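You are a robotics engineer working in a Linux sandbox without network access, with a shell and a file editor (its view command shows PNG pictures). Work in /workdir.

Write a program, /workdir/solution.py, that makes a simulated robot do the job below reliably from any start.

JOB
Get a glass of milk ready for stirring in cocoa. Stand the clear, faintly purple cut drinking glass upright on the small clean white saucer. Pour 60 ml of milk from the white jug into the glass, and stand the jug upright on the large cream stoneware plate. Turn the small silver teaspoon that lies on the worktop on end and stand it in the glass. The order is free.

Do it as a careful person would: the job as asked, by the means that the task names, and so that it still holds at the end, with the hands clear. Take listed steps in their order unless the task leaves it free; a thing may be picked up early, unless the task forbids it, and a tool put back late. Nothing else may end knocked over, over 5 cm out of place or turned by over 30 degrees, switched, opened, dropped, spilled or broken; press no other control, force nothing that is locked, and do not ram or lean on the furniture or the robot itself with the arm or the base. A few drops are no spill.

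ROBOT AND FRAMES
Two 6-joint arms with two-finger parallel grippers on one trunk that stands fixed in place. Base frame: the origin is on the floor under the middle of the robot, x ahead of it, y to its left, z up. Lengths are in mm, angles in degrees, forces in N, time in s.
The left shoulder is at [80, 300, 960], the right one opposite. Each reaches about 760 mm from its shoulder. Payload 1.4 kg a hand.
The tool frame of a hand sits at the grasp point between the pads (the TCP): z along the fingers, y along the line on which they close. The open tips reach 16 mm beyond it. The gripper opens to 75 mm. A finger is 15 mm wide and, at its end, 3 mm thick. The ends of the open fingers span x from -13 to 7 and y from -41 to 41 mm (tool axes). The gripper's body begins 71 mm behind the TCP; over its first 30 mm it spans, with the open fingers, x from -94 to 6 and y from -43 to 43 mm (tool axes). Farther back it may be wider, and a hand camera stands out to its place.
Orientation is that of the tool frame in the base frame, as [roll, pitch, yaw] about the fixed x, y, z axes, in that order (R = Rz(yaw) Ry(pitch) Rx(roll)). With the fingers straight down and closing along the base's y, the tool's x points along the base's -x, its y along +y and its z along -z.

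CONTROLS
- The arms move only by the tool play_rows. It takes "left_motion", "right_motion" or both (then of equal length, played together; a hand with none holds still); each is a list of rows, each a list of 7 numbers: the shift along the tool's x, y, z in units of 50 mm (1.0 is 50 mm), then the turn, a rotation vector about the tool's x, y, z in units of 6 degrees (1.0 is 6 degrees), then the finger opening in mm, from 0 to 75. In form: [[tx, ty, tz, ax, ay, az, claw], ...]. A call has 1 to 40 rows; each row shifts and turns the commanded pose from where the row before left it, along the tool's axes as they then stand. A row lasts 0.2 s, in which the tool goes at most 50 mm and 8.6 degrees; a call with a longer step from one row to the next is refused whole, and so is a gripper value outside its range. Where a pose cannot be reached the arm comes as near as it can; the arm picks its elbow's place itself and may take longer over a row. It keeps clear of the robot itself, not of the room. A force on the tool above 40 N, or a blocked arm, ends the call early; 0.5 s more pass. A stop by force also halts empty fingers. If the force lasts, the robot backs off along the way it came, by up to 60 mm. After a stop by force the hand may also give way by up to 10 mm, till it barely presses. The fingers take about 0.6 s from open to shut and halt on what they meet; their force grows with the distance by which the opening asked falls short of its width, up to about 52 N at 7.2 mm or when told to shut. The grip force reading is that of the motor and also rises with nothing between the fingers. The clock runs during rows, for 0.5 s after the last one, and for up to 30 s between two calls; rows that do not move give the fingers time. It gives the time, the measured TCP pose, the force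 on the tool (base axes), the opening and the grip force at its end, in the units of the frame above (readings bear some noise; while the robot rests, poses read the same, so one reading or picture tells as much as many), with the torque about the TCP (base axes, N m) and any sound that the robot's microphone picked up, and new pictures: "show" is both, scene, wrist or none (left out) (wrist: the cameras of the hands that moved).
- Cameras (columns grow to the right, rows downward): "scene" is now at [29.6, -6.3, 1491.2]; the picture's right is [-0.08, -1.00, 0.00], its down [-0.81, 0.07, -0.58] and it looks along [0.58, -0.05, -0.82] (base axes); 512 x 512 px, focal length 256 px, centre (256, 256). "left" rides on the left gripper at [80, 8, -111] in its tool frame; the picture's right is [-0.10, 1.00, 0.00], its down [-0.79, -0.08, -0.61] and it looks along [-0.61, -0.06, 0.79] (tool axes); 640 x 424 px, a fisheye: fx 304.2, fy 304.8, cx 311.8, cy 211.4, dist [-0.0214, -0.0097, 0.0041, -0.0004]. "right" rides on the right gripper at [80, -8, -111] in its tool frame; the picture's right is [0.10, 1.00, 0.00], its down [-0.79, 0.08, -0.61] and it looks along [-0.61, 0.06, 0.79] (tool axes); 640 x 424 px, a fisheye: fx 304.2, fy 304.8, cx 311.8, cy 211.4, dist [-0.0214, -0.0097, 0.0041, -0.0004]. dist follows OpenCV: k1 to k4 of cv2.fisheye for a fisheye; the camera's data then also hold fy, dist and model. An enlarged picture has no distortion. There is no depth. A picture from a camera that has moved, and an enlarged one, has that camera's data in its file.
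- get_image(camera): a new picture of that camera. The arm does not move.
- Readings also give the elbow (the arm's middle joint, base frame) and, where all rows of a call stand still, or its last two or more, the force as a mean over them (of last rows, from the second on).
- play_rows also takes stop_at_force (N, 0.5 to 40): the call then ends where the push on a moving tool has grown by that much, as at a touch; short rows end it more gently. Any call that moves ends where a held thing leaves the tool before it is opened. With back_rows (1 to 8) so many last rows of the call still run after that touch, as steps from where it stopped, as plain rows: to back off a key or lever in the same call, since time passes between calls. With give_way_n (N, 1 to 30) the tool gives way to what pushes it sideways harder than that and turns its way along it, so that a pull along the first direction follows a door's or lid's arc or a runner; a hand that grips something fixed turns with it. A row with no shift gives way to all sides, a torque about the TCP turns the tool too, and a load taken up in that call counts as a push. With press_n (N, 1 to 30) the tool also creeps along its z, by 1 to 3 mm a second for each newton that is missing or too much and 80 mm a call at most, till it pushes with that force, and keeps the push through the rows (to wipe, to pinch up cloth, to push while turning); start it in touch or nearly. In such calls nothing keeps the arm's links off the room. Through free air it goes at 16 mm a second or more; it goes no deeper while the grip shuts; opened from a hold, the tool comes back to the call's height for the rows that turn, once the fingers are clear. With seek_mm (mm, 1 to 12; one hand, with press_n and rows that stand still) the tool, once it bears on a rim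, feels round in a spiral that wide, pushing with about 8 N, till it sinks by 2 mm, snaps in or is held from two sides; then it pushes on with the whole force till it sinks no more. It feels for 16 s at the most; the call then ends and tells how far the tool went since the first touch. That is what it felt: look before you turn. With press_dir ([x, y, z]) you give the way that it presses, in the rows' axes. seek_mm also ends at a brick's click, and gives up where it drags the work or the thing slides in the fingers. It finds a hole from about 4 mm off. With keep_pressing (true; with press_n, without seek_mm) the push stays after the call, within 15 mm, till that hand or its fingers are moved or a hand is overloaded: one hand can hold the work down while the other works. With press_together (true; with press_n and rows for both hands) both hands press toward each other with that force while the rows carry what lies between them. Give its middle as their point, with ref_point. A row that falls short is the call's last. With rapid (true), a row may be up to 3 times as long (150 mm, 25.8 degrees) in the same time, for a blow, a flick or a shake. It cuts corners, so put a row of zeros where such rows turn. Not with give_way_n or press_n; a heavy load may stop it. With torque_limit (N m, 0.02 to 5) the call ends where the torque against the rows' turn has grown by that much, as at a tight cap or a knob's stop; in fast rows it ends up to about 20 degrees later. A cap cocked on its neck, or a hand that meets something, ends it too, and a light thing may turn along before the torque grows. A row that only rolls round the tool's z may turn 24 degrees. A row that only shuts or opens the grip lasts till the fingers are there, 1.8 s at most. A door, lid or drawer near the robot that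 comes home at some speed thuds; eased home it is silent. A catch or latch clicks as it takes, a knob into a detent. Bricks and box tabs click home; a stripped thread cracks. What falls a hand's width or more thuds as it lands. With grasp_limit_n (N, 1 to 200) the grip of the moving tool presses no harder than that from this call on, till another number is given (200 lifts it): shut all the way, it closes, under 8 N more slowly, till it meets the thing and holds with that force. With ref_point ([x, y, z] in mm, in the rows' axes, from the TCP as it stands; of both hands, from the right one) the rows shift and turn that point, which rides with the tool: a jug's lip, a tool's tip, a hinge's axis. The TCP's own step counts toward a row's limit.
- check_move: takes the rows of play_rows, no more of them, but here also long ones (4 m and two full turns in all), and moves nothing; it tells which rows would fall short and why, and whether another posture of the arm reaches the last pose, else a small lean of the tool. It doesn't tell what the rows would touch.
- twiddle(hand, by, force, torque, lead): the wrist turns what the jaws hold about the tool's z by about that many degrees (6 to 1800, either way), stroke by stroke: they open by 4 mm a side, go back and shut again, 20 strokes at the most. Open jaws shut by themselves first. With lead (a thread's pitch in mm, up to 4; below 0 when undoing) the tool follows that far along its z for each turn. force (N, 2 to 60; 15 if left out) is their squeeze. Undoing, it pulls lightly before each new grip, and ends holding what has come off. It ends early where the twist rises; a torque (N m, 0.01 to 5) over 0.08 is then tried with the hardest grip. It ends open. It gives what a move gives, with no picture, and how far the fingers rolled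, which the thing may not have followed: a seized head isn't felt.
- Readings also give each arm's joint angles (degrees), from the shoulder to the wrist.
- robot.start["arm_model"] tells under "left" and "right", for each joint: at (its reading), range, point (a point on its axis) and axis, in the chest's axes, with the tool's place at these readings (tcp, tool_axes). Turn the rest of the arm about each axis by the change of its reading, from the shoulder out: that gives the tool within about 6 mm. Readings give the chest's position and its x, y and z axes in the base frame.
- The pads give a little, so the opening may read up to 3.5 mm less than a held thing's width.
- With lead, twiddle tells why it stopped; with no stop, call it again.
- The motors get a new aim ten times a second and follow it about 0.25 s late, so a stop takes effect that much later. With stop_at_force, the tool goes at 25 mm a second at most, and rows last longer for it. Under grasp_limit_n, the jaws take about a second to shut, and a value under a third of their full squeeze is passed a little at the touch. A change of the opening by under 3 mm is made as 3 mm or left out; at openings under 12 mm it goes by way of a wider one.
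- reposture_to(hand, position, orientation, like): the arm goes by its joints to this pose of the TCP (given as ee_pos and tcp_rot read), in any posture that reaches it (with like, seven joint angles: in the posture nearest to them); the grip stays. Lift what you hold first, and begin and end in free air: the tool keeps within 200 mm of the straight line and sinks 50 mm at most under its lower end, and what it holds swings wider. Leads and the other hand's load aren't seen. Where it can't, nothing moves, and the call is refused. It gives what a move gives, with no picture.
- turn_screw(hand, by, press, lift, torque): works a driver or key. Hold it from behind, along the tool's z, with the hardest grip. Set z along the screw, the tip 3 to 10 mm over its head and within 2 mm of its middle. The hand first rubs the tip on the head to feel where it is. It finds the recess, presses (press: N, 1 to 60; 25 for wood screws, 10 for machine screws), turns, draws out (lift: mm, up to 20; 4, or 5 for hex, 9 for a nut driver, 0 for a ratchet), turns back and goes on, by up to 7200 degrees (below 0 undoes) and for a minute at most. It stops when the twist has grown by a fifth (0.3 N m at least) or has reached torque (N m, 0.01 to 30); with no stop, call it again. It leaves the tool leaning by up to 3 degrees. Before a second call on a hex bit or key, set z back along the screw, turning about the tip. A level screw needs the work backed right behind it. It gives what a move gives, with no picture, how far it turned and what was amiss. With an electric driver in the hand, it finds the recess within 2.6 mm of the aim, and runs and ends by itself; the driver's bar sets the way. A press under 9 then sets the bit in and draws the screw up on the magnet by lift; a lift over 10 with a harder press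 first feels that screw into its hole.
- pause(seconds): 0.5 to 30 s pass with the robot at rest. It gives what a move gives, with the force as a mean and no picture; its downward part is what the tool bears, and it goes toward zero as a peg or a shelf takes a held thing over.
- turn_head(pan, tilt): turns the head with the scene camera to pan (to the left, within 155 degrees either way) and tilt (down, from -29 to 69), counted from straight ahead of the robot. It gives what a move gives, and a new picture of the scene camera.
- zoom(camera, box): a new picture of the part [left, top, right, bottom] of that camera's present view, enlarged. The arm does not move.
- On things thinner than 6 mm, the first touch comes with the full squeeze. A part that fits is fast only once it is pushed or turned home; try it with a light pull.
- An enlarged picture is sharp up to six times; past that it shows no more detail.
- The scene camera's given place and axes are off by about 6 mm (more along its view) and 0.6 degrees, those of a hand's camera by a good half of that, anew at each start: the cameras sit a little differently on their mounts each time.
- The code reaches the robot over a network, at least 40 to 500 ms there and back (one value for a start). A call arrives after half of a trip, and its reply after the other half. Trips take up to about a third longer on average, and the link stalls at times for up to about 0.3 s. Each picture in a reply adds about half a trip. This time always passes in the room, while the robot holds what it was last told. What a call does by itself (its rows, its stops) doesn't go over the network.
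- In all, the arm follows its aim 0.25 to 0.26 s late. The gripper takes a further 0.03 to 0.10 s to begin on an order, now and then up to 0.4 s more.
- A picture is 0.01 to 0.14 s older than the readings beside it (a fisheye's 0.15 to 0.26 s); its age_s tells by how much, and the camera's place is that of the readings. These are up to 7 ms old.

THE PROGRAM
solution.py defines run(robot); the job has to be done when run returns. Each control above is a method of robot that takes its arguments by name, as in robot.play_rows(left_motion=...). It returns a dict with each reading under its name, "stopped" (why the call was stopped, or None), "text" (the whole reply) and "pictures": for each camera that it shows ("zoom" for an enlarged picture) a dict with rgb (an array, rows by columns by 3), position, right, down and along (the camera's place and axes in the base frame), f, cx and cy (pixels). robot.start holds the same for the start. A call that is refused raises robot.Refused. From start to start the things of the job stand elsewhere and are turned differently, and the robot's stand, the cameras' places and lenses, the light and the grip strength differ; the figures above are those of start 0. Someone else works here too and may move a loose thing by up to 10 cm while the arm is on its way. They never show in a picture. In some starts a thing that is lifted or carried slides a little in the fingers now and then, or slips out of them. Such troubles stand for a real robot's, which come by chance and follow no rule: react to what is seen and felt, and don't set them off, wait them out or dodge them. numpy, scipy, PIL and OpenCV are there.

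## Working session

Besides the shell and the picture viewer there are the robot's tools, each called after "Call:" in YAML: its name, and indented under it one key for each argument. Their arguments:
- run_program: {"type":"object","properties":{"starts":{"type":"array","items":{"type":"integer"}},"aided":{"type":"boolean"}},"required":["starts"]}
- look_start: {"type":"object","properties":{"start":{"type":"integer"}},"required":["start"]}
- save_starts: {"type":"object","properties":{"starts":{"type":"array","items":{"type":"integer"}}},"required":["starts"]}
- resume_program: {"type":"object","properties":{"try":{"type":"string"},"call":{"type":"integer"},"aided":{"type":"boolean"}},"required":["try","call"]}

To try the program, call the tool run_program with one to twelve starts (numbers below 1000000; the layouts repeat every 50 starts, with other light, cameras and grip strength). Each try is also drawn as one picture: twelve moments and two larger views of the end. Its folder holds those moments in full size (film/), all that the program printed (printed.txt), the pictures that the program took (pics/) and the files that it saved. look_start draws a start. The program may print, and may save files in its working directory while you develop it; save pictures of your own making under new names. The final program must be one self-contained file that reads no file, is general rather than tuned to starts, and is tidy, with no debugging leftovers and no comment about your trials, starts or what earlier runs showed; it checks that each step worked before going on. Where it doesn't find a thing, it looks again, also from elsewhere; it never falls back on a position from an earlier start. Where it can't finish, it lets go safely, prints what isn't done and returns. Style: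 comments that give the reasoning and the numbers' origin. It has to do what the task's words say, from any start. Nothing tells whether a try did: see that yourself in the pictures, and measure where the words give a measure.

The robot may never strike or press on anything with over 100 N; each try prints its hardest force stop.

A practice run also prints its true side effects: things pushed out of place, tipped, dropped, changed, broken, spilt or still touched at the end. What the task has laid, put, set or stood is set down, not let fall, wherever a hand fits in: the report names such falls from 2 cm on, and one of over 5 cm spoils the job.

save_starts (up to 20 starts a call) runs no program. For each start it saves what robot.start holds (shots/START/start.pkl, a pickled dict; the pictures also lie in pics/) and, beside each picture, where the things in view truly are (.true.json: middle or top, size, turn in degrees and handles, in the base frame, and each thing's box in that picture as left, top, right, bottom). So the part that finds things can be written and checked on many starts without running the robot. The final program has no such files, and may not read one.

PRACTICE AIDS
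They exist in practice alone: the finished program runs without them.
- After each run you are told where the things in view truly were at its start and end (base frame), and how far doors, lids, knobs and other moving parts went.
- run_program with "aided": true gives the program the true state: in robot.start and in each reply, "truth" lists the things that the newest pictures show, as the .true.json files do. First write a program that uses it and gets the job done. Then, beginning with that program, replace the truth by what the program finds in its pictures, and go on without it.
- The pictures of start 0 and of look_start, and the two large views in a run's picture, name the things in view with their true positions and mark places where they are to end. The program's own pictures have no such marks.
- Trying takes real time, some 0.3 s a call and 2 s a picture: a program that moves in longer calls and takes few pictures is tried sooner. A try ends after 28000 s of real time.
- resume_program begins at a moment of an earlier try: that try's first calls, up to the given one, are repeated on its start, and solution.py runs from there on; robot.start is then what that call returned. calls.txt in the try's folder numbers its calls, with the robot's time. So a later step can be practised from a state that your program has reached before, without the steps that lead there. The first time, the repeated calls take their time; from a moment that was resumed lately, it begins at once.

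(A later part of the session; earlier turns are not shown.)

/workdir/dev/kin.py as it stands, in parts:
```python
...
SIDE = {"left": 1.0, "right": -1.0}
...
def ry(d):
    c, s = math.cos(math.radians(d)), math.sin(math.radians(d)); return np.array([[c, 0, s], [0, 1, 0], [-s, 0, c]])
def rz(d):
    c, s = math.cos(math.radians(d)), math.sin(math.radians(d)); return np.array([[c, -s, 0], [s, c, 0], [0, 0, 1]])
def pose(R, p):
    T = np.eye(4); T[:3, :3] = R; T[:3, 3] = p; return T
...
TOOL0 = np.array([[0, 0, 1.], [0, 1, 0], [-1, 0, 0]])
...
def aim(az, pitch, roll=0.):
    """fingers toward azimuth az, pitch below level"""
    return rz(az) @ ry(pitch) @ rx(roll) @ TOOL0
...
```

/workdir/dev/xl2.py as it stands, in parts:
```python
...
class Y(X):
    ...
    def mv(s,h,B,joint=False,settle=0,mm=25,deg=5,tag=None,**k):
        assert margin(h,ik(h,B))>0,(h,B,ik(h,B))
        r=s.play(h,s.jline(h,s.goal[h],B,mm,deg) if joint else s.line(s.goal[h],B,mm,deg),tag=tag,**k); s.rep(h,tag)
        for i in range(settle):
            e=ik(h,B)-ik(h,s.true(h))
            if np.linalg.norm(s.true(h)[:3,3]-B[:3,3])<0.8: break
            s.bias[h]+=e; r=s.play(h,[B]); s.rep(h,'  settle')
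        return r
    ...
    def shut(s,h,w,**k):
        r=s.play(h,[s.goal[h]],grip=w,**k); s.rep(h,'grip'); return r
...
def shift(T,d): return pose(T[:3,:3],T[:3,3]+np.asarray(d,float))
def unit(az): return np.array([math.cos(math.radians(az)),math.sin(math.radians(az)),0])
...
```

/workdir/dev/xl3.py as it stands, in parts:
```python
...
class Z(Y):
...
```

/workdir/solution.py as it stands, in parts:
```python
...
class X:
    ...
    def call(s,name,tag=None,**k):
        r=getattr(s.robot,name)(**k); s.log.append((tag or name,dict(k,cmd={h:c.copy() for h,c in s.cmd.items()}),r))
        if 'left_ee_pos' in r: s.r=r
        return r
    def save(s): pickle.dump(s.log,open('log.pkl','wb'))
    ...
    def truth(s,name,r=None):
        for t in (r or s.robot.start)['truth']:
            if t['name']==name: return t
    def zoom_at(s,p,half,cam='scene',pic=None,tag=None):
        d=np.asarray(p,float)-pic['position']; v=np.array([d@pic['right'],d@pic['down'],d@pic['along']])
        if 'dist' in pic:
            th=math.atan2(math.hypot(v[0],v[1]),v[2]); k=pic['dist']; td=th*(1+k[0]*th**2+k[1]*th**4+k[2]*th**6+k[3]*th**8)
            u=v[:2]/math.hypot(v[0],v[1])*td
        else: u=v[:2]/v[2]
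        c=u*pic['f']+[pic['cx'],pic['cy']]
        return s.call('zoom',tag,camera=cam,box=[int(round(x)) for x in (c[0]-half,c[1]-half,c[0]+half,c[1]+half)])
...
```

```bash
cd /workdir; cat dev/sfm.py dev/ba.py dev/an2.py dev/geo.py; cat tab.py
```

```text
import sys,pickle,cv2,numpy as np,itertools
from kin import *
from scipy.optimize import least_squares
from scipy.sparse import lil_matrix
np.set_printoptions(precision=2,suppress=True,linewidth=170)
def camR(p): 
    M=np.array([p['right'],p['down'],p['along']]).T; U,_,V=np.linalg.svd(M); return U@V
def proj(p,v):
    if 'dist' in p:
        r=np.hypot(v[...,0],v[...,1]);th=np.arctan2(r,v[...,2]);k=p['dist'];td=th*(1+k[0]*th**2+k[1]*th**4+k[2]*th**6+k[3]*th**8)
        return np.stack([v[...,0]/r*td*p['f']+p['cx'],v[...,1]/r*td*p['fy']+p['cy']],-1),th<1.08
    return v[...,:2]/v[...,2:]*p['f']+[p['cx'],p['cy']],v[...,2]>0.1
S=450.
def dirs(u,v):
    az=-(u-800)/S;el=-(v-350)/S
    return np.stack([np.cos(el)*np.cos(az),np.cos(el)*np.sin(az),np.sin(el)],-1)
D=dirs(*np.meshgrid(np.arange(1600.),np.arange(900.)))
sift=cv2.SIFT_create(2500,contrastThreshold=0.02)
def feats(p,mask):
    R=camR(p);uv,ok=proj(p,D@R);uv=(uv-0.5).astype(np.float32)
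    g=cv2.remap(cv2.cvtColor(p['rgb'],cv2.COLOR_RGB2GRAY),uv[...,0],uv[...,1],cv2.INTER_CUBIC)
    m=cv2.remap(mask,uv[...,0],uv[...,1],cv2.INTER_NEAREST)*ok
    m=cv2.erode(m.astype(np.uint8),np.ones((13,13),np.uint8))
    kp=sift.detect(g,m); seen=set();k2=[]
    for k in kp:
        if k.pt in seen: continue
        seen.add(k.pt);k.angle=0;k2.append(k)
    kp,de=sift.compute(g,k2)
    P=np.array([k.pt for k in kp]);de=np.sqrt(de/de.sum(1,keepdims=True))
    return dirs(P[:,0],P[:,1])@R,de.astype(np.float32)
if __name__=='__main__':
    run=sys.argv[1];L=pickle.load(open(run+'/log.pkl','rb'))
    V=[]
    for t,k,r in L[1:]:
        if 'left_ee_pos' in r: last=r
        if t=='get_image': V.append(dict(h=k['camera'],p=r['pictures'][k['camera']],r=last,cmd=k['cmd'][k['camera']]))
    masks={}
    for h in SIDE:
        st=np.array([cv2.cvtColor(v['p']['rgb'],cv2.COLOR_RGB2GRAY) for v in V if v['h']==h])
        masks[h]=(cv2.blur(np.percentile(st,70,axis=0),(3,3))>95).astype(np.uint8)
    for v in V: v['b'],v['d']=feats(v['p'],masks[v['h']]);v['R']=camR(v['p']);v['c']=v['p']['position']
    M={}
    for i,j in itertools.combinations(range(len(V)),2):
        a,b=V[i],V[j]
        if np.linalg.norm(a['c']-b['c'])>260: continue
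        s=a['d']@b['d'].T;j1=s.argmax(1);top=s[np.arange(len(s)),j1];mut=s.argmax(0)[j1]==np.arange(len(s))
        s[np.arange(len(s)),j1]=0;sec=s.max(1)
        ok=mut&(np.sqrt(2-2*np.minimum(top,1))<0.75*np.sqrt(2-2*np.minimum(sec,1)));ii=np.nonzero(ok)[0];jj=j1[ii]
        if len(ii)<25: continue
        x1,x2=a['b'][ii],b['b'][jj]
        E,inl=cv2.findEssentialMat(x1[:,:2]/x1[:,2:],x2[:,:2]/x2[:,2:],np.eye(3),cv2.RANSAC,0.999,0.004)
        if inl is None or inl.sum()<20: continue
        inl=inl.ravel()>0;M[i,j]=(ii[inl],jj[inl])
    par={}
    def find(x):
        while par.setdefault(x,x)!=x: par[x]=par[par[x]];x=par[x]
        return x
    for (i,j),(ii,jj) in M.items():
        for a,b in zip(ii,jj): par[find((i,a))]=find((j,b))
    tr={}
    for x in list(par): tr.setdefault(find(x),[]).append(x)
    tr=[t for t in tr.values() if len(t)>=4 and len({i for i,_ in t})==len(t)]
    print(len(M),'pairs',len(tr),'tracks',sum(map(len,tr)),'obs')
    ci=np.array([i for t in tr for i,_ in t]);pi=np.array([k for k,t in enumerate(tr) for _ in t]);B=np.array([V[i]['b'][a] for t in tr for i,a in t])
    pickle.dump((V,ci,pi,B),open(run+'/sfm0.pkl','wb'))
from sfm import *
run=sys.argv[1];V,ci,pi,B=pickle.load(open(run+'/sfm0.pkl','rb'))
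R0=np.array([v['R'] for v in V]);c0=np.array([v['c'] for v in V]);n=len(V);m=pi.max()+1
R=R0.copy();c=c0.copy()
d=np.einsum('nij,nj->ni',R[ci],B)
# start each point on its first ray at the wall/worktop
X=np.zeros((m,3))
for k in range(m):
    s=np.nonzero(pi==k)[0];t=np.minimum((950-c[ci[s],0])/np.maximum(d[s,0],.3),np.where(d[s,2]<-.01,(920-c[ci[s],2])/np.minimum(d[s,2],-.01),1e4));X[k]=np.median(c[ci[s]]+d[s]*t[:,None],0)
def sk(v):
    o=np.zeros(v.shape[:-1]+(3,3));o[...,0,1]=-v[...,2];o[...,0,2]=v[...,1];o[...,1,0]=v[...,2];o[...,1,2]=-v[...,0];o[...,2,0]=-v[...,1];o[...,2,1]=v[...,0];return o
for it in range(60):
    sc=max(0.0015,0.08*0.85**it)
    w=X[pi]-c[ci];l=np.linalg.norm(w,axis=1);u=w/l[:,None];d=np.einsum('nij,nj->ni',R[ci],B)
    e=u-d;en=np.linalg.norm(e,axis=1);wt=1/(1+(en/sc)**2)/sc**2
    JX=(np.eye(3)-u[:,:,None]*u[:,None,:])/l[:,None,None];JC=np.concatenate([sk(d),-JX],2)
    Hp=np.zeros((m,3,3));np.add.at(Hp,pi,np.einsum('n,nki,nkj->nij',wt,JX,JX));Hp+=np.eye(3)/100**2
    gp=np.zeros((m,3));np.add.at(gp,pi,np.einsum('n,nki,nk->ni',wt,JX,e))
    Hc=np.zeros((n,6,6));np.add.at(Hc,ci,np.einsum('n,nki,nkj->nij',wt,JC,JC))
    gc=np.zeros((n,6));np.add.at(gc,ci,np.einsum('n,nki,nk->ni',wt,JC,e))
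    pw=np.array([1/.06**2]*3+[1/8.**2]*3);Hc+=np.diag(pw);gc+=pw*np.hstack([Rotation.from_matrix(R@R0.transpose(0,2,1)).as_rotvec(),c-c0])
    W=np.zeros((n,m,6,3));W[ci,pi]=np.einsum('n,nki,nkj->nij',wt,JC,JX);Hi=np.linalg.inv(Hp)
    Y=np.einsum('nmij,mjk->nmik',W,Hi);W2=W.transpose(0,2,1,3).reshape(6*n,3*m);Y2=Y.transpose(0,2,1,3).reshape(6*n,3*m)
    Sx=-Y2@W2.T
    for i in range(n):Sx[6*i:6*i+6,6*i:6*i+6]+=Hc[i]
    dc=-np.linalg.solve(Sx,gc.ravel()-Y2@gp.ravel());dX=-np.einsum('mij,mj->mi',Hi,gp+(W2.T@dc).reshape(m,3));dc=dc.reshape(n,6)
    R=Rotation.from_rotvec(dc[:,:3]).as_matrix()@R;c+=dc[:,3:];X+=dX
print('median px',np.median(en)*304,'inl',(en<.004).mean())
cnt=np.bincount(ci[en<.004],minlength=n)
for i,v in enumerate(V): v['Rt']=R[i];v['ct']=c[i];v['n']=cnt[i];del v['d'],v['b']
pickle.dump((V,X,ci,pi,B,en),open(run+'/sfm1.pkl','wb'))
from sfm import *
def rv(v): return Rotation.from_rotvec(np.radians(v)).as_matrix()
def grav(h,q):
    sh,el,wr,wc,T=chain(h,q);ms=[(1.2,(sh+el)/2,1),(1.0,(el+wr)/2,2),(0.45,wc,3),(0.4,wc+40*T[:3,2],4),(0.55,wc+80*T[:3,2],5)]
    R=rz(q[0]);ay=R@[0,1,0];a5=R@ry(q[1]+q[2]-90+q[3])@[0,0,1]
    ax=[(None,None),(ay,sh),(ay,el),(ay,wr),(a5,wc),(T[:3,2],wc)];t=np.zeros(6)
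    for j in range(1,6):
        for m,p,k in ms:
            if k>=j: t[j]+=np.cross((p-ax[j][1])/1000,[0,0,-9.81*m])@ax[j][0]
    return t
for run in sys.argv[1:]:
  V,X,*_=pickle.load(open(run+'/sfm1.pkl','rb'))
  prev={}
  for v in V:
    h=v['h'];v['T']=read_pose(v['r'],h);v['q']=ik(h,v['T']);v['M']=inv(v['T'])@pose(v['R'],v['c']);v['g']=grav(h,v['q'])
    v['s']=np.sign(v['q']-prev.get(h,v['q']));prev[h]=v['q']
  V=[v for v in V if v['n']>80]
  for use in ([],['g'],['s'],['g','s']):
    def res(x):
        o=[]
        for v in V:
            k=7+24*(v['h']=='right');y=x[k:k+24]
            q=v['q']+y[:6]+('g' in use)*y[12:18]*v['g']+('s' in use)*y[18:24]*v['s']
            C=fk(v['h'],q)@v['M']@pose(rv(y[6:9]),y[9:12])
            R=rv(x[:3]);c=R@((v['ct']-[450,0,1100])*(1+x[6]/100))+[450,0,1100]+x[3:6]
            o+=list((C[:3,3]-c)/1.)+list(np.degrees(Rotation.from_matrix(C[:3,:3]@(R@v['Rt']).T).as_rotvec())/0.15)
        pr=np.array([3]*3+[20]*3+[3]+([3]*6+[.3]*3+[3]*3+[1]*12)*2)
        return np.r_[o,x/pr]
    s=least_squares(res,np.zeros(55));e=s.fun[:6*len(V)].reshape(-1,6)
    print(run,use,'rms mm',e[:,:3].std(0),'deg',e[:,3:].std(0)*.15,'gauge',s.x[:7])
    for k in (7,31): y=s.x[k:k+24];print('   off',y[:6],'cam',y[6:12],'g',y[12:18],'s',y[18:])
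from sfm import *
def rv(v): return Rotation.from_rotvec(np.radians(v)).as_matrix()
CAL={'left':([-0.23,0.17,-0.87,2.13,2.51,-2.32],[0.11,0.05,0.01,-0.23,2.63,0.14]),'right':([-0.1,0.29,-0.75,0.57,1.77,-0.6],[-0.1,0.18,0.03,3.71,0.22,-5.11])}
def truecam(h,r,p):
    T=read_pose(r,h);M=inv(T)@pose(camR(p),p['position']);o,c=CAL[h]
    return fk(h,ik(h,T)+o)@M@pose(rv(c[:3]),c[3:])
def rect(p,C,o,u,s=5,w=(-70,70),hh=(-10,120)):
    a,b=np.meshgrid(np.arange(w[0],w[1],1/s),np.arange(hh[1],hh[0],-1/s))
    P=o+a[...,None]*u+b[...,None]*np.array([0,0,1.])
    uv,_=proj(p,(P-C[:3,3])@C[:3,:3]);uv=(uv-.5).astype(np.float32)
    im=cv2.remap(p['rgb'][...,::-1].copy(),uv[...,0],uv[...,1],cv2.INTER_CUBIC);ov=im.copy()
    for x in range(w[0],w[1],10): cv2.line(ov,((x-w[0])*s,0),((x-w[0])*s,9999),(0,255,0) if x else (255,0,0),1);cv2.putText(im,str(x),((x-w[0])*s+2,10),0,.35,(0,0,0))
    for z in range(hh[0],hh[1],10): cv2.line(ov,(0,(hh[1]-z)*s),(9999,(hh[1]-z)*s),(0,255,0),1);cv2.putText(im,str(z),(2,(hh[1]-z)*s-2),0,.35,(0,0,0))
    return cv2.addWeighted(im,.75,ov,.25,0)
if __name__=='__main__':
    L=pickle.load(open('../runs/004_start23/log.pkl','rb'));ims=[]
    for i,h,o in[(8,'left',[562,268,900]),(14,'right',[570,-88,900])]:
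        p=L[i][2]['pictures']['zoom'];C=truecam(h,L[i-1][2],p);o=np.array(o,float);d=o-C[:3,3];print(C[:3,3],np.hypot(*d[:2]),np.degrees(np.arctan2(d[1],d[0])));u=np.array([d[1],-d[0],0]);u/=np.linalg.norm(u)
        ims.append(rect(p,C,o,u,s=6,w=(-50,50) if h=='left' else (-50,90)))
    cv2.imwrite('../v/a.png',np.hstack(ims))
import json,pickle,sys,glob,os,numpy as np
for i in sorted(int(x) for x in os.listdir('shots')):
    t={x['name']:x for x in json.load(open(f'shots/{i}/pics/000_scene.true.json'))['things']}
    s=pickle.load(open(f'shots/{i}/start.pkl','rb'))
    o=''
    for n in ['drinking glass','saucer','milk jug','large stoneware plate','teaspoon']:
        x=t.get(n)
        if x is None: o+=' None |';continue
        o+=' %4d %4d'%tuple(x['centre'][:2])+(' %4d'%x['yaw'] if n in('milk jug','teaspoon') else '')+' |'
    print('%2d'%i,o,np.round(s['left_ee_pos']).astype(int),np.round(s['right_ee_pos']).astype(int),np.round(s['left_tcp_rot']).astype(int),np.round(s['right_tcp_rot']).astype(int),s['pictures']['scene']['f'], s['pictures']['left']['f'],s['pictures']['right']['f'])
```

```bash
cd /workdir; python tab.py; cat dev/e2.py dev/e3.py; cat shots/0/pics/000_scene.true.json | head -c 3000; cat dev/mont.py
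```

```text
 0   520  276 |  521  -19 |  633 -170 -135 |  530 -430 |  441  121   19 | [307 302 884] [ 308 -300  885] [ 180    0 -180] [180   0 180] 256.1 304.2 304.2
 1   477  328 |  480   80 |  416  -87 -121 |  430 -330 |  332  148 -107 | [ 215  512 1035] [ 236 -463 1034] [ 179    0 -180] [-180    0  180] 191.1 304.2 304.2
 2   630  335 |  568   77 |  732  -56  178 |  630 -330 |  544  310   83 | [399 301 892] [ 394 -300  884] [-180    0 -180] [ 180   -1 -180] 254.0 304.2 304.2
 3   587  215 |  671    9 |  510  -56   15 |  530 -330 |  441  313  154 | [305 300 885] [ 307 -303  885] [-180    0  180] [-180    0 -180] 255.0 304.2 304.2
 4   511  464 |  660  167 |  532   -3 -109 |  530 -230 |  437  233  111 | [216 614 888] [ 304 -298  885] [ 179    0 -180] [ 180    0 -179] 211.9 304.2 304.2
 5   487  295 |  506   90 |  514 -131  -47 |  480 -380 |  389  224  101 | [ 306  300 1033] [ 237 -463 1034] [180   0 180] [-180    0  180] 254.0 304.2 304.2
 6   516  376 |  630  105 |  470   30  109 |  530 -280 |  457  234    0 | [244 600 887] [ 306 -300  884] [ 179    0 -180] [ 180    0 -180] 224.1 304.2 304.2
 7   673  298 |  639  153 |  577  -76  -82 |  630 -330 |  516  339   86 | [398 300 884] [ 399 -301  884] [180   0 180] [ 180    0 -180] 206.6 304.2 304.2
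 8   599  356 |  725    4 |  552 -100   55 |  630 -330 |  555  173  -36 | [286 579 889] [ 395 -302  885] [ 179    0 -180] [-180   -1 -180] 206.4 304.2 304.2
 9   512  305 |  578   62 |  587  -79   87 |  530 -330 |  447  150  113 | [305 300 888] [ 307 -303  884] [180   0 179] [-180    0  180] 199.7 304.2 304.2
10   518  299 |  653    8 |  545 -158  176 |  580 -380 |  471   23  -73 | [307 303 885] [ 306 -300  884] [ 180    0 -180] [ 180    0 -180] 252.5 304.2 304.2
11   574  106 |  473  -32 |  672 -161  164 |  530 -430 |  435  217  -43 | [305 298 885] [ 306 -300  884] [-180    0  179] [180   0 180] 209.9 304.2 304.2
12   555  248 |  556  113 |  520  -99 -149 |  530 -330 |  432  224  102 | [306 298 885] [ 307 -300  885] [-180    0  180] [ 180    0 -180] 215.7 304.2 304.2
13   572  218 |  580   80 |  528  -78  -57 |  530 -330 |  493  265   93 | [305 302 885] [ 308 -302  885] [180   0 180] [-180    0  180] 206.7 304.2 304.2
14   519  237 |  542    7 |  464 -152  174 |  480 -380 |  389  239  128 | [ 303  298 1032] [ 236 -463 1034] [-180   -1  179] [-180    0  180] 202.8 304.2 304.2
15   516  231 |  597   48 |  438  -15   -2 |  480 -330 |  417  220 -111 | [ 306  302 1033] [ 236 -463 1034] [180   0 180] [-180    0  180] 203.7 304.2 304.2
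16   519  409 |  549  145 |  443   -8 -165 |  480 -230 |  389  258 -144 | [224 604 889] [ 290 -377  885] [180   0 180] [-180    0 -180] 203.8 304.2 304.2
17   544  276 |  485   65 |  524 -122   20 |  530 -330 |  527  191  176 | [308 297 887] [ 309 -300  885] [-179    1  179] [180   1 180] 231.9 304.2 304.2
18   571  446 |  462  195 |  552   34   -2 |  530 -230 |  458  399  -64 | [306 302 885] [ 306 -302  884] [180   0 180] [-180    0 -180] 233.2 304.2 304.2
19   610  369 |  656  118 |  585  -77  125 |  630 -330 |  511   97   88 | [276 583 888] [ 396 -300  885] [ 179    0 -180] [-180    0 -180] 202.8 304.2 304.2
20   520  255 |  635  -26 |  518 -205 -171 |  530 -430 |  477  173 -176 | [306 300 885] [ 306 -300  884] [180   0 179] [ 180    0 -180] 190.9 304.2 304.2
21   595  194 |  595   70 |  543  -76  -19 |  530 -330 |  447  306 -147 | [307 299 885] [ 305 -300  884] [180   0 179] [ 180    0 -180] 212.7 304.2 304.2
22   515  324 |  663  154 |  500   26  134 |  530 -230 |  423  275  -72 | [306 302 885] [ 306 -298  884] [180   0 180] [ 180    0 -180] 224.5 304.2 304.2
23   562  268 |  615   44 |  570 -108  -90 |  530 -330 |  440  331   50 | [306 299 885] [ 306 -300  885] [-180    0  180] [ 180    0 -180] 205.2 304.2 304.2
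24   544  217 |  611    3 |  675 -200  179 |  580 -480 |  483  -44  -86 | [398 302 887] [ 399 -300  886] [ 180    0 -180] [-180    0 -179] 262.0 304.2 304.2
25   518  330 |  577   31 |  416   -1 -166 |  480 -280 |  405  314 -123 | [ 206  519 1035] [ 236 -464 1035] [ 179    0 -180] [-179    0  180] 259.7 304.2 304.2
26   565  308 |  595  168 |  498  -12    5 |  530 -230 |  480  235  -85 | [307 298 886] [ 303 -302  884] [-180    0  179] [-180   -1  180] 221.6 304.2 304.2
27   561  372 |  631   67 |  549  -99  -29 |  530 -330 |  503  291    7 | [307 299 885] [ 307 -302  884] [-180    0  180] [-180    0  180] 216.1 304.2 304.2
28   350  293 |  469   54 |  462  -80  162 |  430 -330 |  322   89   70 | [ 306  299 1033] [ 237 -463 1034] [-180    0  180] [-180    0  180] 251.5 304.2 304.2
29   540  320 |  520  116 |  567  -41  107 |  530 -280 |  436  285   87 | [307 298 886] [ 303 -302  885] [-180    0  180] [-180    0  180] 221.9 304.2 304.2
30   571  359 |  605   54 |  528 -108  157 |  530 -330 |  455  293  -60 | [306 301 884] [ 306 -300  884] [180   0 180] [180   0 180] 214.4 304.2 304.2
31   568  282 |  623   99 |  558  -57  -32 |  530 -280 |  472  368  118 | [309 302 885] [ 307 -302  884] [ 180    1 -180] [-180    0  180] 213.4 304.2 304.2
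32   635  366 |  603   91 |  649 -105   62 |  630 -330 |  548  248 -154 | [271 582 894] [ 398 -302  884] [ 179    0 -180] [-180    0 -180] 265.2 304.2 304.2
33   549  275 |  609   61 |  522 -105  156 |  530 -330 |  437  238  -97 | [307 298 886] [ 304 -300  885] [-180    0  179] [ 180    0 -180] 211.9 304.2 304.2
34   582  190 |  647   -1 |  591 -160  156 |  580 -380 |  472  219 -110 | [394 299 889] [ 308 -300  885] [180   0 180] [ 180    1 -180] 193.6 304.2 304.2
35   538  301 |  644    4 |  493 -106 -104 |  530 -330 |  443  109  134 | [305 303 888] [ 308 -303  885] [180   0 180] [-180    0 -180] 254.7 304.2 304.2
36   505  337 |  566   -1 |  388 -102 -153 |  480 -380 |  414  182   54 | [ 221  506 1032] [ 236 -460 1034] [ 179    0 -180] [179   0 180] 212.3 304.2 304.2
37   571  303 |  497  148 |  577   -8 -174 |  530 -230 |  439  318  -47 | [309 303 885] [ 306 -302  884] [ 180    1 -180] [-180    0 -180] 253.3 304.2 304.2
38   522  287 |  447  131 |  431  -49  -21 |  480 -280 |  452  306   88 | [ 304  298 1033] [ 236 -462 1034] [-180    0  179] [-180    0  180] 222.3 304.2 304.2
39   551  326 |  662   68 |  433  -38   76 |  530 -330 |  456  158 -120 | [302 298 890] [ 306 -300  884] [-180   -1  180] [180   0 180] 196.1 304.2 304.2
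def run(robot):
    x=X(robot)
    try:
        for h in SIDE:
            x.go(h,pose(aim(0,70),x.cmd[h][:3,3]+[-20,0,180]))
        pic=x.call('turn_head',pan=0,tilt=48)['pictures']['scene']
        g=np.array(x.truth('drinking glass')['centre']); j=np.array(x.truth('milk jug')['centre'])
        x.go('left',pose(aim(0,37),g+[-90,0,100]),joint=True)
        for dz in (55,10):
            r=x.go('left',pose(aim(0,37),g+[-80,0,dz]),show='wrist')
            x.zoom_at(g,110,'left',r['pictures']['left'],tag='glass_side')
        x.go('left',pose(aim(0,37),g+[-90,0,150]))
        x.go('right',pose(aim(20,37),j+[-100,-30,100]),joint=True)
        for dz in (50,10):
            r=x.go('right',pose(aim(20,37),j+[-100,-30,dz]),show='wrist')
            x.zoom_at(j,110,'right',r['pictures']['right'],tag='jug_side')
        x.go('right',pose(aim(20,37),j+[-100,-30,150]))
        r=x.go('right',pose(aim(20,65),j+[-30,-10,130]),show='wrist')
        x.go('right',pose(aim(20,37),j+[-200,-50,200]))
        # gripper from the side
        x.go('left',pose(aim(-75,20,-75),[430,60,1130]),joint=True)
        x.zoom_at([420,120,1140],75,pic=pic,tag='hand_side')
        x.go('left',pose(aim(-75,20,0),[430,60,1130]),joint=True)
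        x.zoom_at([420,120,1140],75,pic=pic,tag='hand_top')
        x.go('left',pose(aim(-75,20,-75),[430,60,1130]),joint=True,grip=0)
        x.go('left',pose(aim(-75,20,15),[430,60,1130]),joint=True,show='wrist')
        x.zoom_at([420,120,1140],75,pic=pic,tag='hand_top')
    finally: x.save()
def run(robot):
    x=X(robot); rng=np.random.default_rng(1)
    try:
        for h in SIDE:
            x.go(h,pose(aim(0,65),x.cmd[h][:3,3]+[-20,0,220]),quiet=True)
        x.go('right',pose(aim(-30,55),[330,-470,1120]),joint=True,quiet=True)
        x.go('left',pose(aim(45,55),[330,560,1120]),joint=True,quiet=True)
        pic=x.call('turn_head',pan=0,tilt=48)['pictures']['scene']
        for b in ([120,100,280,260],[240,100,400,260],[330,110,490,270],[110,180,270,340],[230,180,390,340]):
            x.call('zoom',camera='scene',box=b)
        for h in SIDE:
            s=SIDE[h]; n=0
            while n<30:
                p=np.array([rng.uniform(330,600),s*rng.uniform(-50,380),rng.uniform(1085,1130)])
                az=math.degrees(math.atan2(100-p[1],950-p[0]))+rng.uniform(-30,30)
                T=pose(aim(az,rng.uniform(35,75),rng.uniform(-100,100) if n%2 else rng.uniform(-20,20)),p)
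                if margin(h,ik(h,T))<5: continue
                if min(P[2,3] for P in x.jline(h,x.cmd[h],T))<1070: continue
                x.go(h,T,joint=True,mm=45,deg=8,quiet=True); x.call('get_image',camera=h); n+=1
            x.go(h,pose(aim(s*35,55),[330,s*500,1120]),joint=True,quiet=True)
    finally: x.save()
{"time_s": 0.0, "things": [{"name": "drinking glass", "centre": [520.0, 276.0, 955.0], "size": [74.0, 74.0, 110.0], "yaw": -47.0, "tilt": 0, "foot_top_z": [900.0, 1010.0], "box": [113, 207, 155, 252]}, {"name": "saucer", "centre": [521.0, -19.0, 910.0], "size": [130.0, 128.0, 20.0], "yaw": -94.0, "tilt": 0, "foot_top_z": [900.0, 920.0], "box": [222, 215, 267, 250]}, {"name": "milk jug", "centre": [633.0, -170.0, 950.0], "size": [115.0, 75.0, 100.0], "yaw": -135.0, "tilt": 0, "foot_top_z": [900.0, 1000.0], "handles": [[595.0, -207.0, 964.0]], "box": [274, 172, 308, 209]}, {"name": "large stoneware plate", "centre": [530.0, -430.0, 912.0], "size": [279.0, 279.0, 24.0], "yaw": -90.0, "tilt": 0, "foot_top_z": [900.0, 924.0], "box": [335, 189, 427, 259]}, {"name": "teaspoon", "centre": [441.0, 121.0, 907.0], "size": [140.0, 29.0, 14.0], "yaw": 19.0, "tilt": 1, "foot_top_z": [900.0, 914.0], "handles": [[423.0, 115.0, 907.0]], "box": [185, 240, 204, 282]}, {"name": "purple glass", "top": [520.0, 276.0, 908.0], "size": [51.0, 51.0], "yaw": -47.0}, {"name": "dish brush", "centre": [480.0, 550.0, 920.0], "size": [250.0, 50.0, 39.0], "yaw": -90.0, "tilt": 0, "foot_top_z": [900.0, 939.0], "handles": [[479.0, 615.0, 913.0]]}, {"name": "notepad", "centre": [697.0, -320.0, 904.0], "size": [130.0, 90.0, 8.0], "yaw": -90.0, "tilt": 0, "foot_top_z": [900.0, 908.0], "box": [309, 179, 352, 201]}, {"name": "left crockery cupboard door", "centre": [427.0, 293.0, 506.0], "handles":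 [[378.0, 126.0, 737.0]], "moves": "turns", "axis": [0.0, 0.0, -1.0], "pivot": [418.0, 497.0, 504.0], "now": 0.0, "shut_open": [0.0, 108.0], "box": [70, 283, 229, 354]}, {"name": "side plate", "centre": [742.0, 310.0, 910.0], "size": [200.0, 197.0, 20.0], "yaw": -90.0, "tilt": 0, "foot_top_z": [900.0, 920.0], "box": [110, 168, 172, 208]}, {"name": "mug", "centre": [705.0, 132.0, 947.0], "size": [116.0, 78.0, 95.0], "yaw": -115.0, "tilt": 0, "foot_top_z": [900.0, 995.0], "handles": [[682.0, 83.0, 955.0]], "box": [172, 163, 210, 202]}, {"name": "right crockery cupboard door", "centre": [427.0, -115.0, 506.0], "handles": [[378.0, 53.0, 737.0]], "moves": "turns", "axis": [0.0, 0.0, 1.0], "pivot": [418.0, -318.0, 504.0], "now": 0.0, "shut_open": [0.0, 108.0], "box": [212, 275, 340, 347]}]}import sys,cv2,numpy as np
# usage: mont.py out cols scale files...
out,cols,sc=sys.argv[1],int(sys.argv[2]),float(sys.argv[3])
ims=[cv2.imread(f) for f in sys.argv[4:]]
for i,f in enumerate(sys.argv[4:]):
    ims[i]=cv2.resize(ims[i],None,fx=sc,fy=sc,interpolation=cv2.INTER_AREA if sc<1 else cv2.INTER_CUBIC)
    cv2.putText(ims[i],f.split('/')[-1][:-4],(3,12),0,0.4,(0,255,255),1)
H=max(i.shape[0] for i in ims);W=max(i.shape[1] for i in ims)
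ims=[np.pad(i,((0,H-i.shape[0]),(0,W-i.shape[1]),(0,0))) for i in ims]
while len(ims)%cols: ims.append(np.zeros_like(ims[0]))
cv2.imwrite('/workdir/v/'+out+'.png',np.vstack([np.hstack(ims[i:i+cols]) for i in range(0,len(ims),cols)]))
```

View /workdir/start0/pics/000_scene.png

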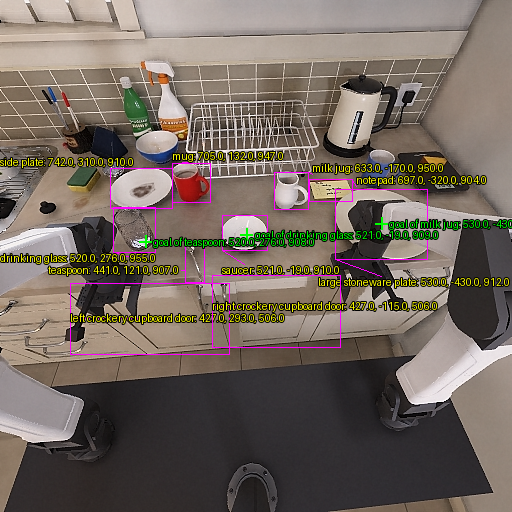

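```bash
cd /workdir; ls runs/005_start13/pics | head -40; python dev/mont.py a 3 1 $(ls runs/005_start13/pics/*scene.png | head -2 | tail -1) $(ls runs/005_start13/pics/*zoom*.png | head -5)
```

```text
000_left.json
000_left.png
000_right.json
000_right.png
000_scene.json
000_scene.png
006_scene.json
006_scene.png
007_zoom.json
007_zoom.png
008_zoom.json
008_zoom.png
009_zoom.json
009_zoom.png
010_zoom.json
010_zoom.png
011_zoom.json
011_zoom.png
013_left.json
013_left.png
015_left.json
015_left.png
018_left.json
018_left.png
020_left.json
020_left.png
023_left.json
023_left.png
025_left.json
025_left.png
027_left.json
027_left.png
030_left.json
030_left.png
032_left.json
032_left.png
034_left.json
034_left.png
037_left.json
037_left.png
```

View /workdir/v/a.png

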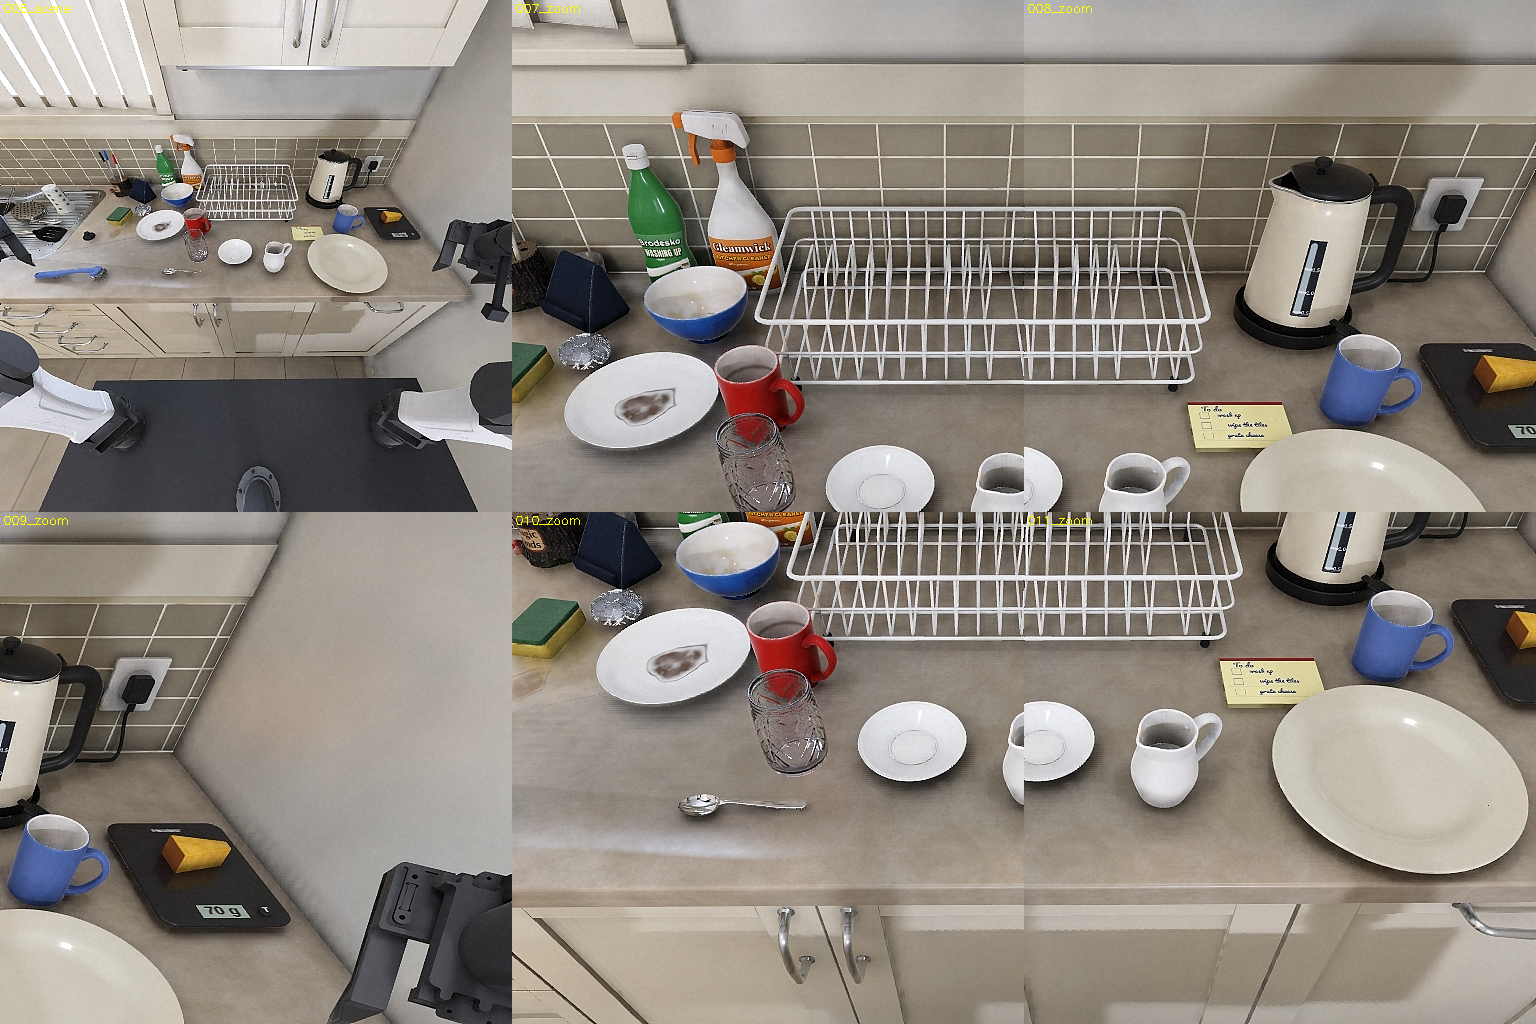

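```bash
cd /workdir/dev; cat > e7.py <<'EOF'
def run(robot):
    x=Z(robot); h='left'
    def down(az,p,tilt=0):  # fingers down, tool x toward az
        return pose(rz(az+180)@ry(90+tilt)@TOOL0,p)
    def sp():
        x.call('get_image',camera='scene'); t=x.truth('teaspoon',x.log[-1][2]); print('   spoon',t and {k:t[k] for k in('centre','yaw','tilt','foot_top_z')}); return t
    try:
        for k in SIDE: x.mv(k,pose(aim(0,65),x.goal[k][:3,3]+[-20,0,220]))
        t=x.truth('teaspoon'); c=np.array(t['centre'],float); c[2]=900; yaw=t['yaw']; g=np.array(x.truth('drinking glass')['centre'],float); g[2]=900
        # side view
        x.mv(h,pose(aim(yaw-90,35),c-40*unit(yaw-90)+[0,0,120]),joint=True)
        r=x.mv(h,pose(aim(yaw-90,35),c-40*unit(yaw-90)+[0,0,35]),show='wrist'); x.zoom_at(c+[0,0,7],170,'left',r['pictures']['left'],tag='side')
        x.mv(h,shift(x.goal[h],[0,0,100]))
        A=down(yaw+180,c+[0,0,16])
        r=x.mv(h,shift(A,[0,0,70]),joint=True,grip=35,show='wrist')
        x.mv(h,shift(A,[0,0,12]),settle=2,mm=15)
        x.mv(h,shift(A,[0,0,-2]),mm=5,show='wrist')
        x.shut(h,0,grasp_limit_n=200,show='wrist')
        x.mv(h,shift(A,[0,0,20]),mm=8,show='wrist'); sp()
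        B=down(120,[420,331,916]); x.mv(h,shift(B,[0,0,20]),joint=True,settle=1); x.mv(h,B,mm=5); x.shut(h,35); x.mv(h,shift(B,[0,0,70])); t=sp()
        c=np.array(t['centre'],float); c[2]=900; yaw=t['yaw']
        A=down(yaw,c-50*unit(yaw)+[0,0,16])
        x.mv(h,shift(A,[0,0,70]),joint=True,show='wrist')
        x.mv(h,shift(A,[0,0,12]),settle=2,mm=15)
        x.mv(h,shift(A,[0,0,-2]),mm=5,show='wrist')
        x.shut(h,0,show='wrist')
        x.mv(h,shift(A,[0,0,30]),mm=8,show='wrist'); sp()
        x.mv(h,shift(A,[-20,0,170]))
        G=pose(aim(-4,0),g+[-13,0,130])
        x.mv(h,shift(G,[-60,0,130]),joint=True); x.mv(h,shift(G,[0,0,125]),settle=2,show='wrist'); sp()
        x.mv(h,G,mm=12,settle=1,show='both'); sp()
        x.shut(h,30,show='wrist'); x.mv(h,shift(G,[-70,0,20]),show='both'); sp()
    finally: x.save()
EOF
cat kin.py xlib.py xl2.py xl3.py e7.py > ../solution.py
```

```text
(no output)
```

Call:
run_program:
  starts: [23]
  aided: true

```text
start 23: the program crashed; ended at 10 s after 5 calls; force stops 0; side effects: none; picture: runs/011_start23/film.png
truly, at the start (base frame, mm): drinking glass middle [562.0, 268.0, 955.0], turned 18.0 degrees; saucer middle [615.0, 44.0, 910.0], turned -73.0 degrees; milk jug middle [570.0, -108.0, 950.0], turned -90.0 degrees; large stoneware plate middle [530.0, -330.0, 912.0], turned -90.0 degrees; teaspoon middle [440.0, 331.0, 907.0], turned 50.0 degrees; purple glass top [562.0, 268.0, 908.0], turned 18.0 degrees; dish brush middle [480.0, 650.0, 920.0], turned -90.0 degrees; notepad middle [697.0, -220.0, 904.0], turned -90.0 degrees; left crockery cupboard door middle [427.0, 393.0, 506.0], turned to 0.0 degrees (shut 0.0, open 108.0); mug middle [705.0, 232.0, 947.0], turned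 -115.0 degrees; mug middle [725.0, -390.0, 947.0], turned -120.0 degrees; side plate middle [742.0, 410.0, 910.0], turned -90.0 degrees
truly, at the end (base frame, mm): drinking glass middle [562.0, 268.0, 955.0], turned 18.0 degrees; saucer middle [615.0, 44.0, 910.0], turned -73.0 degrees; milk jug middle [570.0, -108.0, 950.0], turned -90.0 degrees; large stoneware plate middle [530.0, -330.0, 912.0], turned -90.0 degrees; teaspoon middle [440.0, 331.0, 907.0], turned 50.0 degrees; purple glass top [562.0, 268.0, 908.0], turned 18.0 degrees; dish brush middle [480.0, 650.0, 920.0], turned -90.0 degrees; mug middle [705.0, 232.0, 947.0], turned -115.0 degrees; side plate middle [742.0, 410.0, 910.0], turned -90.0 degrees; left crockery cupboard door middle [427.0, 393.0, 506.0], turned to 0.0 degrees (shut 0.0, open 108.0); sink plug middle [680.0, 695.0, 914.0], turned -90.0 degrees
truly, parts that move: left crockery cupboard door turns from 0 (shut) to 108 (open) degrees: 0 at the start, 0 to 0 on the way, 0 at the end
 l t=2 [ 282.1  304.  1110.6] e [-0.4  0.6  1.3] dq [ 0.3 -0.2 -0.1 -0.  -0.2  0.3] F [1.3, -1.4, -0.1] w 75.0 0.0
 r t=5 [ 286.9 -295.9 1107.6] e [-0.6 -0.1  1.2] dq [-0.1 -0.1 -0.2  0.2  0.2 -0. ] F [-2.9, -2.1, -5.5] w 75.0 0.1
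 l t=8 [ 409.7  357.5 1018.4] e [ 0.4  0.8 -1.6] dq [-0.   0.4 -0.2  0.2  0.2  0.3] F [-2.0, -2.6, -0.2] w 75.0 0.0
 l t=9 [409.3 357.8 934.1] e [-0.   1.1 -0.9] dq [ 0.   0.2 -0.2  0.3  0.3  0.4] F [0.4, 1.5, 1.8] w 75.0 0.1
Traceback (most recent call last):
  File "solution.py", line 187, in run
    r=x.mv(h,pose(aim(yaw-90,35),c-40*unit(yaw-90)+[0,0,35]),show='wrist'); x.zoom_at(c+[0,0,7],170,'left',r['pictures']['left'],tag='side')
                                                                            ~~~~~~~~~^^^^^^^^^^^^^^^^^^^^^^^^^^^^^^^^^^^^^^^^^^^^^^^^^^^^^^^
  File "solution.py", line 115, in zoom_at
    return s.call('zoom',tag,camera=cam,box=[int(round(x)) for x in (c[0]-half,c[1]-half,c[0]+half,c[1]+half)])
           ~~~~~~^^^^^^^^^^^^^^^^^^^^^^^^^^^^^^^^^^^^^^^^^^^^^^^^^^^^^^^^^^^^^^^^^^^^^^^^^^^^^^^^^^^^^^^^^^^^^^
  File "solution.py", line 70, in call
    r=getattr(s.robot,name)(**k); s.log.append((tag or name,dict(k,cmd={h:c.copy() for h,c in s.cmd.items()}),r))
Refused: -24 is not a number from 0 to 424
```

```bash
cd /workdir/dev; python - <<'EOF'
s=open('xlib.py').read()
s=s.replace("        return s.call('zoom',tag","        c=np.clip(c,half,np.array(pic['rgb'].shape[1::-1])-half)\n        return s.call('zoom',tag")
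open('xlib.py','w').write(s)
EOF
cat kin.py xlib.py xl2.py xl3.py e7.py > ../solution.py
```

```text
(no output)
```

Call:
run_program:
  starts: [23]
  aided: true

```text
start 23: the program crashed; ended at 49 s after 28 calls; force stops 0; side effects: teaspoon is still touched; picture: runs/012_start23/film.png
truly, at the start (base frame, mm): drinking glass middle [562.0, 268.0, 955.0], turned 18.0 degrees; saucer middle [615.0, 44.0, 910.0], turned -73.0 degrees; milk jug middle [570.0, -108.0, 950.0], turned -90.0 degrees; large stoneware plate middle [530.0, -330.0, 912.0], turned -90.0 degrees; teaspoon middle [440.0, 331.0, 907.0], turned 50.0 degrees; purple glass top [562.0, 268.0, 908.0], turned 18.0 degrees; dish brush middle [480.0, 650.0, 920.0], turned -90.0 degrees; notepad middle [697.0, -220.0, 904.0], turned -90.0 degrees; left crockery cupboard door middle [427.0, 393.0, 506.0], turned to 0.0 degrees (shut 0.0, open 108.0); mug middle [705.0, 232.0, 947.0], turned -115.0 degrees; mug middle [725.0, -390.0, 947.0], turned -120.0 degrees; side plate middle [742.0, 410.0, 910.0], turned -90.0 degrees
truly, at the end (base frame, mm): drinking glass middle [562.0, 268.0, 955.0], turned 18.0 degrees; saucer middle [615.0, 44.0, 910.0], turned -73.0 degrees; milk jug middle [570.0, -108.0, 950.0], turned -90.0 degrees; large stoneware plate middle [530.0, -330.0, 912.0], turned -90.0 degrees; teaspoon middle [424.0, 329.0, 934.0], turned -58.0 degrees; purple glass top [562.0, 268.0, 908.0], turned 18.0 degrees; dish brush middle [480.0, 650.0, 920.0], turned -90.0 degrees; mug middle [705.0, 232.0, 947.0], turned -115.0 degrees; side plate middle [742.0, 410.0, 910.0], turned -90.0 degrees; sink plug middle [680.0, 695.0, 914.0], turned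 -90.0 degrees; left crockery cupboard door middle [427.0, 393.0, 506.0], turned to 0.0 degrees (shut 0.0, open 108.0)
truly, parts that move: left crockery cupboard door turns from 0 (shut) to 108 (open) degrees: 0 at the start, 0 to 0 on the way, 0 at the end
 59.8
 l t=24 [439.6 332.9 939.3] e [-0.4  1.9  3.3] dq [ 0.1 -0.5 -0.1  0.2  0.5  0. ] F [-1.2, -0.7, -1.9] w 4.8 59.8
   spoon {'centre': [444.0, 330.0, 927.0], 'yaw': 51.0, 'tilt': 10, 'foot_top_z': [917.0, 937.0]}
 l t=29 [420.3 333.  936. ] e [ 0.3  2.  -0. ] dq [ 0.2 -0.4  0.6 -0.7  0.2  0.2] F [5.6, -0.8, 0.2] w 4.8 60.3
  settle l t=30 [420.4 332.1 936. ] e [0.4 1.1 0. ] dq [ 0.  -0.4  0.5 -0.6  0.3  0.2] F [4.5, 0.7, 0.3] w 4.8 60.1
 l t=31 [419.7 331.5 919.2] e [-0.3  0.5  3.2] dq [-0.1 -0.7  0.3 -0.2  0.3 -0. ] F [0.6, 0.4, 1.1] w 4.8 60.0
grip l t=32 [421.9 332.3 919.3] e [1.9 1.3 3.3] dq [ 0.  -0.6  0.1 -0.5  0.4  0.1] F [-0.1, -0.3, 1.2] w 34.7 0.0
 l t=34 [419.3 331.4 988.9] e [-0.7  0.4  2.9] dq [-0.1 -0.4  0.   0.1  0.4  0. ] F [-0.7, 1.5, -2.7] w 34.7 0.1
   spoon {'centre': [423.0, 329.0, 907.0], 'yaw': -59.0, 'tilt': 18, 'foot_top_z': [896.0, 919.0]}
 l t=42 [396.9 372.4 986.6] e [-0.3  0.6  0.6] dq [ 0.  -0.4  0.3 -0.2  0.2 -0.3] F [4.1, 1.3, 0.3] w 34.7 0.0
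 l t=43 [397.3 372.9 930.9] e [0.  1.1 2.9] dq [ 0.1 -0.7  0.2 -0.1  0.1 -0.4] F [-0.1, -0.5, 2.5] w 34.7 0.1
  settle l t=44 [396.3 371.8 926.7] e [-0.9 -0.1 -1.3] dq [-0.1 -0.   0.3 -0.   0.2 -0.4] F [-2.5, -0.9, 0.6] w 34.7 0.0
  settle l t=45 [395.3 371.  925.7] e [-1.9 -0.9 -2.3] dq [-0.1  0.2  0.3  0.2  0.1 -0.1] F [-2.7, -0.9, -0.8] w 34.7 0.1
 l t=46 [398.4 372.3 918.8] e [1.1 0.4 4.8] dq [-0.   0.1 -1.3  1.3  0.1  0. ] F [0.0, 0.5, 4.4] w 34.7 0.1
grip l t=47 [397.2 371.7 918.7] e [-0.1 -0.1  4.7] dq [ 0.1  0.1 -1.2  1.5 -0.3  0.3] F [1.6, 0.5, 4.6] w 7.6 60.3
 l t=49 [397.3 370.9 946.6] e [ 0.  -1.   0.6] dq [-0.1  0.6 -0.9  1.  -0.1  0.2] F [2.4, 0.7, -0.6] w 7.6 60.4
   spoon {'centre': [424.0, 329.0, 934.0], 'yaw': -58.0, 'tilt': 17, 'foot_top_z': [922.0, 946.0]}
Traceback (most recent call last):
  File "solution.py", line 204, in run
    x.mv(h,shift(A,[-20,0,170]))
    ~~~~^^^^^^^^^^^^^^^^^^^^^^^^
  File "solution.py", line 129, in mv
    assert margin(h,ik(h,B))>0,(h,B,ik(h,B))
           ^^^^^^^^^^^^^^^^^^^
AssertionError: ('left', array([[   0.5,   -0.9,   -0. ,  377.2],
       [  -0.9,   -0.5,    0. ,  371.9],
       [  -0. ,    0. ,   -1. , 1086. ],
       [   0. ,    0. ,    0. ,    1. ]]), array([  20.4,   14.9,   62.7,  102.4,    0. , -100.6]))
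```

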